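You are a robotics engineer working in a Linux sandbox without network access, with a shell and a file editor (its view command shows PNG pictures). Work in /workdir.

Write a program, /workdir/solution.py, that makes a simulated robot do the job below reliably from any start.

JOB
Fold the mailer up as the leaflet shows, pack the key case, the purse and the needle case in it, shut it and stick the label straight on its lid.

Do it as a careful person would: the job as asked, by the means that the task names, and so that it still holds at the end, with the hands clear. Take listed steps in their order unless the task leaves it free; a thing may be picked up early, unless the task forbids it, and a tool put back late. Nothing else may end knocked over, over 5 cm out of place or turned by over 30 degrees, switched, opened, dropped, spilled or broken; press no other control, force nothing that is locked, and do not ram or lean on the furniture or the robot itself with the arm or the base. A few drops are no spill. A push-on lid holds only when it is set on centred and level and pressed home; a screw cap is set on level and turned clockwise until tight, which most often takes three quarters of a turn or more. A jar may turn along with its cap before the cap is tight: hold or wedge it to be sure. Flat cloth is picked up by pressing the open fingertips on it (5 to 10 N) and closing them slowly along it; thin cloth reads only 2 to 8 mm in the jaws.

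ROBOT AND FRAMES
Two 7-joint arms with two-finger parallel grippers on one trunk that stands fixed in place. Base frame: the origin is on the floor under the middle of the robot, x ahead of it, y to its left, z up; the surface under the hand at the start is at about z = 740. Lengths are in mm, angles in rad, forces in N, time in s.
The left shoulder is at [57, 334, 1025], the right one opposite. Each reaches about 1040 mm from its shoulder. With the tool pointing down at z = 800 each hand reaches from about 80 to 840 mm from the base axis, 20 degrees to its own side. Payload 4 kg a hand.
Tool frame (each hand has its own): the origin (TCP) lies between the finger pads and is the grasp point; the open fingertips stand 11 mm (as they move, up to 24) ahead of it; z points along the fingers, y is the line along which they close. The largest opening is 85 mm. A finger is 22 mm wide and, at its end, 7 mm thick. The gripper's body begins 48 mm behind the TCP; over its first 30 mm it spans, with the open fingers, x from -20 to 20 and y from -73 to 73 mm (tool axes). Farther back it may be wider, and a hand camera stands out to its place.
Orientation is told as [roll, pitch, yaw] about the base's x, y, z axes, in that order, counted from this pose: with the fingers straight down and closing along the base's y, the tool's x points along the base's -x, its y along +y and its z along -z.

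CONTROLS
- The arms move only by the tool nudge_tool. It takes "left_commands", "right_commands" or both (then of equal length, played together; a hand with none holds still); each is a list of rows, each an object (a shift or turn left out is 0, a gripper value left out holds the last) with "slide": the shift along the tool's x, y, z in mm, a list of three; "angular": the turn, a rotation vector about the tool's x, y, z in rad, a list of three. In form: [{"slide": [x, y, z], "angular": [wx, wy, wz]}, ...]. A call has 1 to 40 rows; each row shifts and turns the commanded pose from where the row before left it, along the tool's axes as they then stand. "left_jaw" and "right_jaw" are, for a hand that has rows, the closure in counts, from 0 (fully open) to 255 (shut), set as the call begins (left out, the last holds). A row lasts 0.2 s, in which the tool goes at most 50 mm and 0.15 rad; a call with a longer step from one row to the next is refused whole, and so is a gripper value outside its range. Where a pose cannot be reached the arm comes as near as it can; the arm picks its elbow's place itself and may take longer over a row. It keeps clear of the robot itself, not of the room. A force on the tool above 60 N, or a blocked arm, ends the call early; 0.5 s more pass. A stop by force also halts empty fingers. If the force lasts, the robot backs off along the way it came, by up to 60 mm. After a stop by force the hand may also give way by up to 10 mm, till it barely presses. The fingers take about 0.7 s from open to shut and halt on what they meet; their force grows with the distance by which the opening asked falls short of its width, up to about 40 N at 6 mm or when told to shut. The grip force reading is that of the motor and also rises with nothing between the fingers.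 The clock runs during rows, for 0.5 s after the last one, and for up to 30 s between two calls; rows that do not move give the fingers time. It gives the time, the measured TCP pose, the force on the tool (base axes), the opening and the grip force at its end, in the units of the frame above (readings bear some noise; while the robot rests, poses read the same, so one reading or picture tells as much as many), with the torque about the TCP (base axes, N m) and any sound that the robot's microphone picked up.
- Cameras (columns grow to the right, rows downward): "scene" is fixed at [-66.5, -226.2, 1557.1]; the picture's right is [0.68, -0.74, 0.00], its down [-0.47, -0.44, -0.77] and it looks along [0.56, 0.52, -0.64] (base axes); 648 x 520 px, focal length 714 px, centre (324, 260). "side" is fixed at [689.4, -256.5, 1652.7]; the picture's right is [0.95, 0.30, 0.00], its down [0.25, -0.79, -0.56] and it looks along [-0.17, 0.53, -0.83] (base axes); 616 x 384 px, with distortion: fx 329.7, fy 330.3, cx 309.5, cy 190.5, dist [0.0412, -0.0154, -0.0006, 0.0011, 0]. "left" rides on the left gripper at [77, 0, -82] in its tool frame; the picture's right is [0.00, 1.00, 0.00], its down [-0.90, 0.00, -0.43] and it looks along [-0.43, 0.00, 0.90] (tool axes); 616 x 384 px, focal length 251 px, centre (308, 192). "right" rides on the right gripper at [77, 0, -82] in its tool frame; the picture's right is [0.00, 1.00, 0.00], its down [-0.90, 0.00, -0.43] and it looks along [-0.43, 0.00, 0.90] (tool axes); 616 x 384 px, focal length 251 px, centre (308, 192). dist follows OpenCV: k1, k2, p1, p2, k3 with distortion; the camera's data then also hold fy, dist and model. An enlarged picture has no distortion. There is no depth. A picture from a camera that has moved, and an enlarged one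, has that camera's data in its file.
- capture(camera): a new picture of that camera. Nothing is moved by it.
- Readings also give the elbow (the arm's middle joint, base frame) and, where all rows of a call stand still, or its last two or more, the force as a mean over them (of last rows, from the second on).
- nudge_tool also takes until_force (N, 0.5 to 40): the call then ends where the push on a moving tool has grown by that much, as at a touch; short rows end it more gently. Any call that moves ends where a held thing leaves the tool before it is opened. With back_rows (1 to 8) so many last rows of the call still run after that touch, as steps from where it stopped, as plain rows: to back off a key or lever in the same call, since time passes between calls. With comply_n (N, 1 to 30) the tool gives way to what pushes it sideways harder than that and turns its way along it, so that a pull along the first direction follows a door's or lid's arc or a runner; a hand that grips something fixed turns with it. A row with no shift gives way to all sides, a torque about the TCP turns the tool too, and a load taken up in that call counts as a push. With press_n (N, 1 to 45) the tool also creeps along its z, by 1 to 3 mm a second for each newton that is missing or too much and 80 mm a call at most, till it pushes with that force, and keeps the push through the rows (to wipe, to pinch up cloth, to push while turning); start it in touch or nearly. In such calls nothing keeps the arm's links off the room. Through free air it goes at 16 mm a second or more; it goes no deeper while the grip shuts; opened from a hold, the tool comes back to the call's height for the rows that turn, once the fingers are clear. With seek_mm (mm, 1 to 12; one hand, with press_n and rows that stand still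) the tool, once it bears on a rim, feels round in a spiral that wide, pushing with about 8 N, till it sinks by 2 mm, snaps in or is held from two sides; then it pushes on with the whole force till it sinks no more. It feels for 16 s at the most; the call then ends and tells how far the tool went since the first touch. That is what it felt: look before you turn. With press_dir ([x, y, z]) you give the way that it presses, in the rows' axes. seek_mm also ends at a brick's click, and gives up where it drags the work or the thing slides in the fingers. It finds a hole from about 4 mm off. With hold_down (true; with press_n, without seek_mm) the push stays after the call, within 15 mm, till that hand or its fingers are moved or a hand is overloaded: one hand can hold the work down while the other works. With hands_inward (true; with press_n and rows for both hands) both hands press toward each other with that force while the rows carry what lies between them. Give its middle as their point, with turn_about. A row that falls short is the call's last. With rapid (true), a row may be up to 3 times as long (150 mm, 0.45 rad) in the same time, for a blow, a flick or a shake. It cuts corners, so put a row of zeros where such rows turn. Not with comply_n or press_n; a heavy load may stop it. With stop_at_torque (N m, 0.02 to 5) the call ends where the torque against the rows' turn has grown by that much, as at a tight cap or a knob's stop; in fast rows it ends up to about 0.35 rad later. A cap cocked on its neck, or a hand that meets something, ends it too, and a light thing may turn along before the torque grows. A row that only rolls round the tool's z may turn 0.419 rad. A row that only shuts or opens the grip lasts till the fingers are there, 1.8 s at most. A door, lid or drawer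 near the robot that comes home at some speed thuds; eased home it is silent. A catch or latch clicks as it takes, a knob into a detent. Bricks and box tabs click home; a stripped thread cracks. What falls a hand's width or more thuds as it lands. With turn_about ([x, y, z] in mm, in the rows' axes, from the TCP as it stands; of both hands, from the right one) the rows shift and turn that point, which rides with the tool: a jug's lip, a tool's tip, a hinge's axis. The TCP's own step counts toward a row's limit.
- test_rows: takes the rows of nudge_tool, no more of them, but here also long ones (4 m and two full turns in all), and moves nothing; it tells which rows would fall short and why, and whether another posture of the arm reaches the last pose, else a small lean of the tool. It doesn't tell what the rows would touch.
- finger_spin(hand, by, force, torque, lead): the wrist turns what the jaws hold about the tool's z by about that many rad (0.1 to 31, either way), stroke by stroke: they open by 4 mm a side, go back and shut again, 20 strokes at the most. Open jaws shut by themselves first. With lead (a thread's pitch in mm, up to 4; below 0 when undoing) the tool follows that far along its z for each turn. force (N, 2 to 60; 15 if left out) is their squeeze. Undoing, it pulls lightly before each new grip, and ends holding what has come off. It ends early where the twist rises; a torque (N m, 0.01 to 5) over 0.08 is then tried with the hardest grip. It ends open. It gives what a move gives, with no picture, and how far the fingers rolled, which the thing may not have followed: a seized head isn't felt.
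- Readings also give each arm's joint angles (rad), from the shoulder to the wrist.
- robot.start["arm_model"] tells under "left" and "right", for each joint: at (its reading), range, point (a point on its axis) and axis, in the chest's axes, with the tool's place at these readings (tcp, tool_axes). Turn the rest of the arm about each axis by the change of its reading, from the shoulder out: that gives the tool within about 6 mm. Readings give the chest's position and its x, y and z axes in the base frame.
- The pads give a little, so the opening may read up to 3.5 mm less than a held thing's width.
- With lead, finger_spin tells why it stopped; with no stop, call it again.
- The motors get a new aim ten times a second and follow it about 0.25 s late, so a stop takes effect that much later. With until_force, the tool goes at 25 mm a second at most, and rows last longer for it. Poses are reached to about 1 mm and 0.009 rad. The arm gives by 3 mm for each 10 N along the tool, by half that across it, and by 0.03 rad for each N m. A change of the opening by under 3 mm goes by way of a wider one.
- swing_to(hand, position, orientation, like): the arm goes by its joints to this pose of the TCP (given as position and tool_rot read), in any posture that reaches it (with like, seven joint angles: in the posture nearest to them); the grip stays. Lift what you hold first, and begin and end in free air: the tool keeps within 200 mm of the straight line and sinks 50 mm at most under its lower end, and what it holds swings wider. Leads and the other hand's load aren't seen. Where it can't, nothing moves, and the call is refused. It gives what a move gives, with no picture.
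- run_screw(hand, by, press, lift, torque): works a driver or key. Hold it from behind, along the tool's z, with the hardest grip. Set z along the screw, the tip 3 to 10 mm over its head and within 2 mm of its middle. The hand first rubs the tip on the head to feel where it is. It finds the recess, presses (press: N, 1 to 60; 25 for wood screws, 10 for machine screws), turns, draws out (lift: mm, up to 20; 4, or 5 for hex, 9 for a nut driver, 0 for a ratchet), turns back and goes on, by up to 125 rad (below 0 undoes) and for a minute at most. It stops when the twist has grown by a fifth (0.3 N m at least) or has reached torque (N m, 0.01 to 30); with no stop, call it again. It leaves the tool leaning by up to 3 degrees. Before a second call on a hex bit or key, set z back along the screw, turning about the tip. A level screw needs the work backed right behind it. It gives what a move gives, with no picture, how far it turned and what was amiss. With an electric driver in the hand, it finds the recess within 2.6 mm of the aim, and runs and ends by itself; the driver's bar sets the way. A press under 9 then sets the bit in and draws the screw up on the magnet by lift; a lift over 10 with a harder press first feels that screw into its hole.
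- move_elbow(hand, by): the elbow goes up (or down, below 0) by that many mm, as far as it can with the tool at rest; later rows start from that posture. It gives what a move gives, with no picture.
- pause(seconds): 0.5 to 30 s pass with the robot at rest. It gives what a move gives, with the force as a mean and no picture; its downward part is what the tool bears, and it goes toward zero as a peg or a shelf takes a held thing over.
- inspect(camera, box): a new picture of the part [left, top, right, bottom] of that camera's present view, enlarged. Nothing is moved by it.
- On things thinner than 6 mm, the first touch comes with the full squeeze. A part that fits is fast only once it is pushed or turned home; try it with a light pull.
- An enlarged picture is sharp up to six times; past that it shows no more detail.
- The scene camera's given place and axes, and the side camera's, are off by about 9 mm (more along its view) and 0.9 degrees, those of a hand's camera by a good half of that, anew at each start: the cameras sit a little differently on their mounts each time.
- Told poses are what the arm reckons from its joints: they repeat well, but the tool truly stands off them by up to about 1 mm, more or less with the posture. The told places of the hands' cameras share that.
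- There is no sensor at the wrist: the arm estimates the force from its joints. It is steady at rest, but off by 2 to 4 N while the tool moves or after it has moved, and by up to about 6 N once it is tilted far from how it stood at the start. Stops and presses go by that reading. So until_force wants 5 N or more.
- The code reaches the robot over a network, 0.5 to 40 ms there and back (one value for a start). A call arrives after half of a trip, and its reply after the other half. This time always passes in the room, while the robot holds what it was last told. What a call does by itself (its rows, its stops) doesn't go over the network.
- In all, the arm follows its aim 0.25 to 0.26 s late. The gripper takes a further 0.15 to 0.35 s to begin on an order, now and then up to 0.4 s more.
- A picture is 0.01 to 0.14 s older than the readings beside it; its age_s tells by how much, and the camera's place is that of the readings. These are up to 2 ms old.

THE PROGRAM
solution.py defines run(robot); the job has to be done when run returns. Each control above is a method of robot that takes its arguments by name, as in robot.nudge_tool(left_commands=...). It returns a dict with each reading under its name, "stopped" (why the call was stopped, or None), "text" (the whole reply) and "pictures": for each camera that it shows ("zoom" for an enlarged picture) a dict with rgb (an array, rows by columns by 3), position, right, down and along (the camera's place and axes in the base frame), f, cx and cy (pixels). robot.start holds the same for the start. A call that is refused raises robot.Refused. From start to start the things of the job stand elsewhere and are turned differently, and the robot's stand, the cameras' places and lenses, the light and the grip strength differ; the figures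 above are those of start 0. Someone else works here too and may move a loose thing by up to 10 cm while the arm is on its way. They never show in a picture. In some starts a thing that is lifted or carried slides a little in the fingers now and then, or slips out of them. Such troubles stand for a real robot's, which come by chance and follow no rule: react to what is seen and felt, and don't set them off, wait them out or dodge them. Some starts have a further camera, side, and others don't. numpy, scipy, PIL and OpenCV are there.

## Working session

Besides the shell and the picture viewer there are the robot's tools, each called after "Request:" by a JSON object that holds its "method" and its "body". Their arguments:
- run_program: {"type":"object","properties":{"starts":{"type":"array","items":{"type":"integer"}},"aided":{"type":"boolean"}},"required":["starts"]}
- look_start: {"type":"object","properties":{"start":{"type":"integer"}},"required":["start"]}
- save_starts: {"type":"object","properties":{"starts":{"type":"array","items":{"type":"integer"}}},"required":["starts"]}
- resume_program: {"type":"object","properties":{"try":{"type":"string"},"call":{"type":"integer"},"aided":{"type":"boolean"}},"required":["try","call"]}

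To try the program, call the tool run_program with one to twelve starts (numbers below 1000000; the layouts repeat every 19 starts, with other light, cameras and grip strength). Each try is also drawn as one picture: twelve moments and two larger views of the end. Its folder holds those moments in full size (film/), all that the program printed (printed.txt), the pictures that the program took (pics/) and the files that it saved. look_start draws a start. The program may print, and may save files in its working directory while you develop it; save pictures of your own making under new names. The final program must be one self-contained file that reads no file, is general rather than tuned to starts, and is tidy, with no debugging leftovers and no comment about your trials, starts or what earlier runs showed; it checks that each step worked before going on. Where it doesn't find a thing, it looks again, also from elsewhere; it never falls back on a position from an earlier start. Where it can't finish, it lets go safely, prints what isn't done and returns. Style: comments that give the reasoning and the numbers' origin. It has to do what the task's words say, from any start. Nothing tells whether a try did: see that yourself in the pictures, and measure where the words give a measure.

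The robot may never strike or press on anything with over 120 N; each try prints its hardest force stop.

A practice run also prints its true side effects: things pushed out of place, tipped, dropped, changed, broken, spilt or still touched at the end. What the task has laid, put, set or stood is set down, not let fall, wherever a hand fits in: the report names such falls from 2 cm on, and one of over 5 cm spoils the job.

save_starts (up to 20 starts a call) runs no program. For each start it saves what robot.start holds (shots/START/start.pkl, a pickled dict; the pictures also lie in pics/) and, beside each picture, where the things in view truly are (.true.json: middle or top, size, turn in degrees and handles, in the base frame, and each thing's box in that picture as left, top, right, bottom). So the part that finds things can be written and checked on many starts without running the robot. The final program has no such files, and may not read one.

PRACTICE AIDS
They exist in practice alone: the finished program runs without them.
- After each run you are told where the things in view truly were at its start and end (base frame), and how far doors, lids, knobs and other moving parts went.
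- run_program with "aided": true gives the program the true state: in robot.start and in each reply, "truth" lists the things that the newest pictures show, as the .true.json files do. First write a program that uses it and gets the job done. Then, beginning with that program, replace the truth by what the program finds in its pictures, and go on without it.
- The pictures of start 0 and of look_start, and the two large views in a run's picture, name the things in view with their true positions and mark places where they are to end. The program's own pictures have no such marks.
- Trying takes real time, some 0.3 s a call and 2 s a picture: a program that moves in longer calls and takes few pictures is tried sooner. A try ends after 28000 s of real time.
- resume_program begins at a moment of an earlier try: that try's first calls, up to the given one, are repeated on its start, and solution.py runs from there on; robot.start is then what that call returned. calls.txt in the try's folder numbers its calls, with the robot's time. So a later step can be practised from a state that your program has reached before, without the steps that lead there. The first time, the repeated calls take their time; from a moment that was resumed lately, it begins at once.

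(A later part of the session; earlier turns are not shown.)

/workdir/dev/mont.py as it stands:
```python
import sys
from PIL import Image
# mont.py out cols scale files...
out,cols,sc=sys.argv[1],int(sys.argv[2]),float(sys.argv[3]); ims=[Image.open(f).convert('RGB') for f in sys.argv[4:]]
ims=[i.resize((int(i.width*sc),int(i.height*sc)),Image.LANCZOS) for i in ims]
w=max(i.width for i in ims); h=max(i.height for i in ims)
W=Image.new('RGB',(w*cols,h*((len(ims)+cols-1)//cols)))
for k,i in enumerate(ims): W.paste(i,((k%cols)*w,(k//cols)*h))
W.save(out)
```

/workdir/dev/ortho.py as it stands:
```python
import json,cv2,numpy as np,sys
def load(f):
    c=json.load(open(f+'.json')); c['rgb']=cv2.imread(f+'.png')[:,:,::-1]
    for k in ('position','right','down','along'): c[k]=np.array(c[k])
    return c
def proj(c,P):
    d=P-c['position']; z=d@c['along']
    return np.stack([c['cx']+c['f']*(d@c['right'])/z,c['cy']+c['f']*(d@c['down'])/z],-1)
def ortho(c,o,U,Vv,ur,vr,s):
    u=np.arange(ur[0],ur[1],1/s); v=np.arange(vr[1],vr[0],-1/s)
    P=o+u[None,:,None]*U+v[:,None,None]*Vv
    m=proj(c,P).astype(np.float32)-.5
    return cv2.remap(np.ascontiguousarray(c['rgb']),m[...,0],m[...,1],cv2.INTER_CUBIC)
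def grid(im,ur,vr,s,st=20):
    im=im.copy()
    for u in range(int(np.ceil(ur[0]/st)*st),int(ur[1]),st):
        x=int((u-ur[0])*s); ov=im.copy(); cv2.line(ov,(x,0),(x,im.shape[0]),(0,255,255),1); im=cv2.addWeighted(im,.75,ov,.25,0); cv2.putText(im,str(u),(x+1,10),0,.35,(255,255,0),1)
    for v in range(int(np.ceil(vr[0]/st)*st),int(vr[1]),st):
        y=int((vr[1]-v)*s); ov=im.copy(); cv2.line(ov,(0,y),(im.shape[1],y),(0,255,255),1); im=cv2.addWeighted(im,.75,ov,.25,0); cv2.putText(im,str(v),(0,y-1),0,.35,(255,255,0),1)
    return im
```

View /workdir/tmp/m.png

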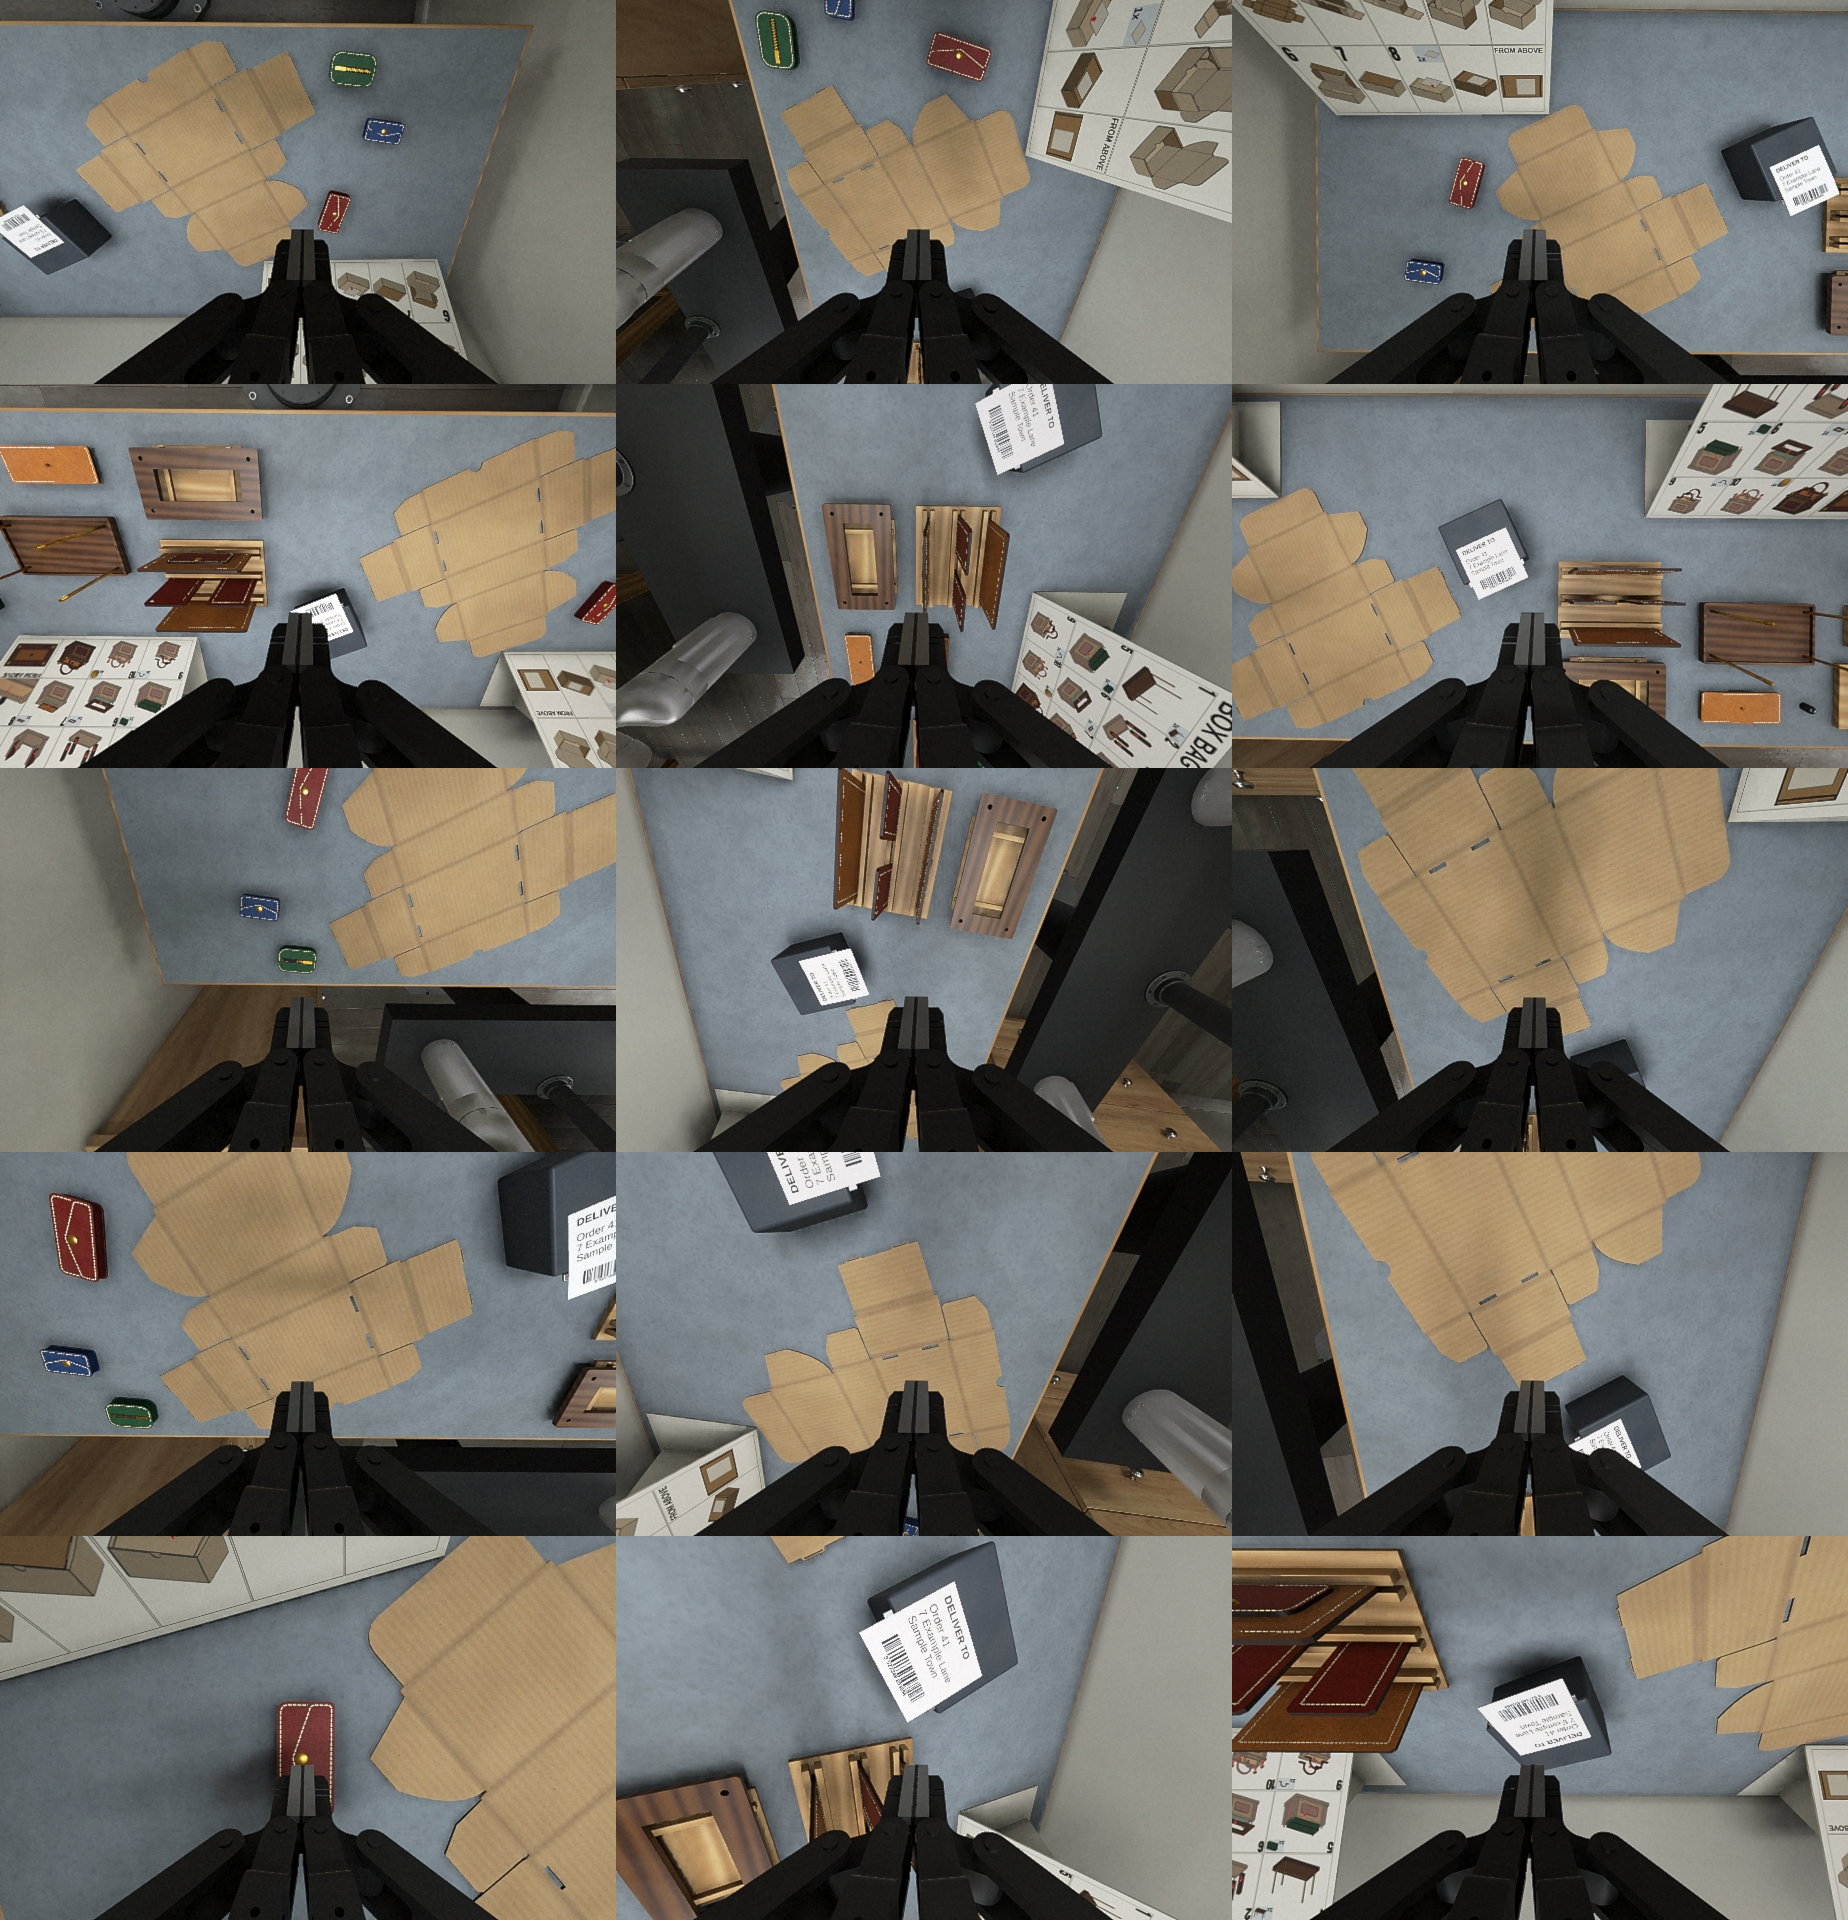

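```bash
cd /workdir && cat > tmp/st1.py <<'E'
import sys,json,glob,numpy as np,cv2
sys.path[:0]=['dev']
from ortho import load,proj
np.set_printoptions(precision=2,suppress=True,linewidth=200)
def feat(rgb):
    L=np.log(rgb.astype(float)+8); return np.stack([L.mean(-1),L[...,0]-L[...,2],L[...,1]-(L[...,0]+L[...,2])/2],-1)
def at(c,P,r=2):
    x,y=proj(c,np.array(P,float)).astype(int)
    if not(r<x<616-r and r<y<225): return None
    return np.median(feat(c['rgb'][y-r:y+r+1,x-r:x+r+1]).reshape(-1,3),0)
for n in (0,2,4,7,8,9,10,13,15,17):
    T=load(f'runs/062_start{n}/M_right')['truth']
    def fr(t,u,v,z):
        a=np.radians(t['yaw']); return [t['centre'][0]+u*np.cos(a)-v*np.sin(a),t['centre'][1]+u*np.sin(a)+v*np.cos(a),z]
    for h,views in (('left','ABCE'),('right','ACL')):
        out={}
        for v in views:
            c=load(f'runs/062_start{n}/{v}_{h}')
            P={'card':fr(T['mailer'],0,0,743),'table':fr(T['mailer'],200,-100 if n!=7 else 110,740),'feed':fr(T['label'],0,75,815),'lab':fr(T['label'],35,35,815),'key':fr(T['key case'],25,-12,757),'pur':fr(T['purse'],10,14,758),'nee':fr(T['needle case'],20,-9,756)}
            for k,p in P.items():
                f=at(c,p)
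                if f is not None: out.setdefault(k,[]).append(f)
        print(n,h[0],*['%s%s'%(k,np.median(v,0)) for k,v in sorted(out.items()) if h=='left' and k not in('feed','lab') or h=='right' and k in('card','table','feed','lab')])
E
python tmp/st1.py; python dev/mont.py tmp/m.png 4 .75 runs/062_start{0,2,4,7,8,9,10,13,15,17}/C_{left,right}.png
```

```text
0 l card[4.8  0.61 0.07] key[ 4.36  0.63 -0.14] nee[ 4.28 -0.48 -0.04] pur[ 4.22 -0.03  0.33]
0 r card[4.78 0.53 0.09] feed[ 4.32 -0.14  0.03] lab[5.46 0.01 0.03] table[ 4.64 -0.01  0.03]
2 l card[4.9  0.43 0.06] key[ 4.21  0.68 -0.31] nee[ 4.53 -0.67 -0.06] pur[ 4.14 -0.21  0.35]
2 r card[5.11 0.37 0.07] feed[ 4.51 -0.25  0.01] lab[ 5.57 -0.01  0.01] table[ 4.95 -0.2   0.02]
4 l card[5.11 0.47 0.08] key[ 4.4   0.69 -0.25] nee[ 4.51 -0.54 -0.06] pur[ 4.23 -0.03  0.3 ] table[ 5.12 -0.1   0.02]
4 r card[5.18 0.4  0.08] feed[ 4.62 -0.18  0.  ] lab[ 5.56 -0.02  0.  ] table[ 5.17 -0.14  0.01]
7 l card[4.93 0.49 0.09] key[ 4.45  0.59 -0.17] nee[ 4.55 -0.53 -0.04] pur[ 4.28 -0.13  0.36] table[ 4.99 -0.11  0.04]
7 r card[5.15 0.49 0.09] feed[ 4.77 -0.06  0.  ] lab[5.57 0.01 0.  ] table[ 5.08 -0.06  0.02]
8 l card[4.76 0.58 0.07] key[ 4.07  0.9  -0.32] nee[ 4.16 -0.39 -0.05] pur[ 4.15 -0.06  0.37]
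8 r card[4.99 0.57 0.08] feed[ 4.42 -0.05  0.02] lab[5.53 0.03 0.02]
9 l card[5.13 0.56 0.08] key[ 4.38  0.82 -0.26] nee[ 4.69 -0.3  -0.04] pur[ 4.45 -0.01  0.35] table[4.18 0.4  0.06]
9 r card[5.03 0.55 0.08] feed[ 4.53 -0.03 -0.  ] lab[ 5.48  0.02 -0.  ] table[3.62 0.21 0.  ]
10 l card[4.83 0.55 0.06] key[ 3.98  0.87 -0.34] nee[ 4.2  -0.54 -0.05] pur[ 4.09 -0.06  0.33]
10 r card[4.94 0.54 0.06] feed[ 4.38 -0.08  0.01] lab[5.54 0.03 0.01] table[ 4.84 -0.04  0.02]
13 l card[5.2  0.51 0.11] key[ 4.48  0.79 -0.25] nee[ 4.59 -0.47 -0.04] pur[4.59 0.05 0.28] table[5.17 0.   0.03]
13 r card[5.27 0.48 0.09] feed[4.8  0.   0.01] lab[5.57 0.01 0.  ] table[5.22 0.02 0.02]
15 l card[5.03 0.59 0.09] key[ 4.35  0.83 -0.24] nee[ 4.49 -0.55 -0.03] pur[ 4.31 -0.05  0.36] table[4.93 0.01 0.04]
15 r card[5.04 0.54 0.12] feed[ 4.51 -0.03  0.02] lab[5.42 0.02 0.  ] table[4.97 0.01 0.04]
17 l card[4.99 0.47 0.07] key[ 4.18  0.7  -0.28] nee[ 4.24 -0.68 -0.05] pur[ 4.22 -0.16  0.34] table[ 5.01 -0.13  0.02]
17 r card[5.11 0.45 0.07] feed[ 4.56 -0.15 -0.  ] lab[ 5.52  0.   -0.  ] table[ 5.09 -0.11  0.01]
```

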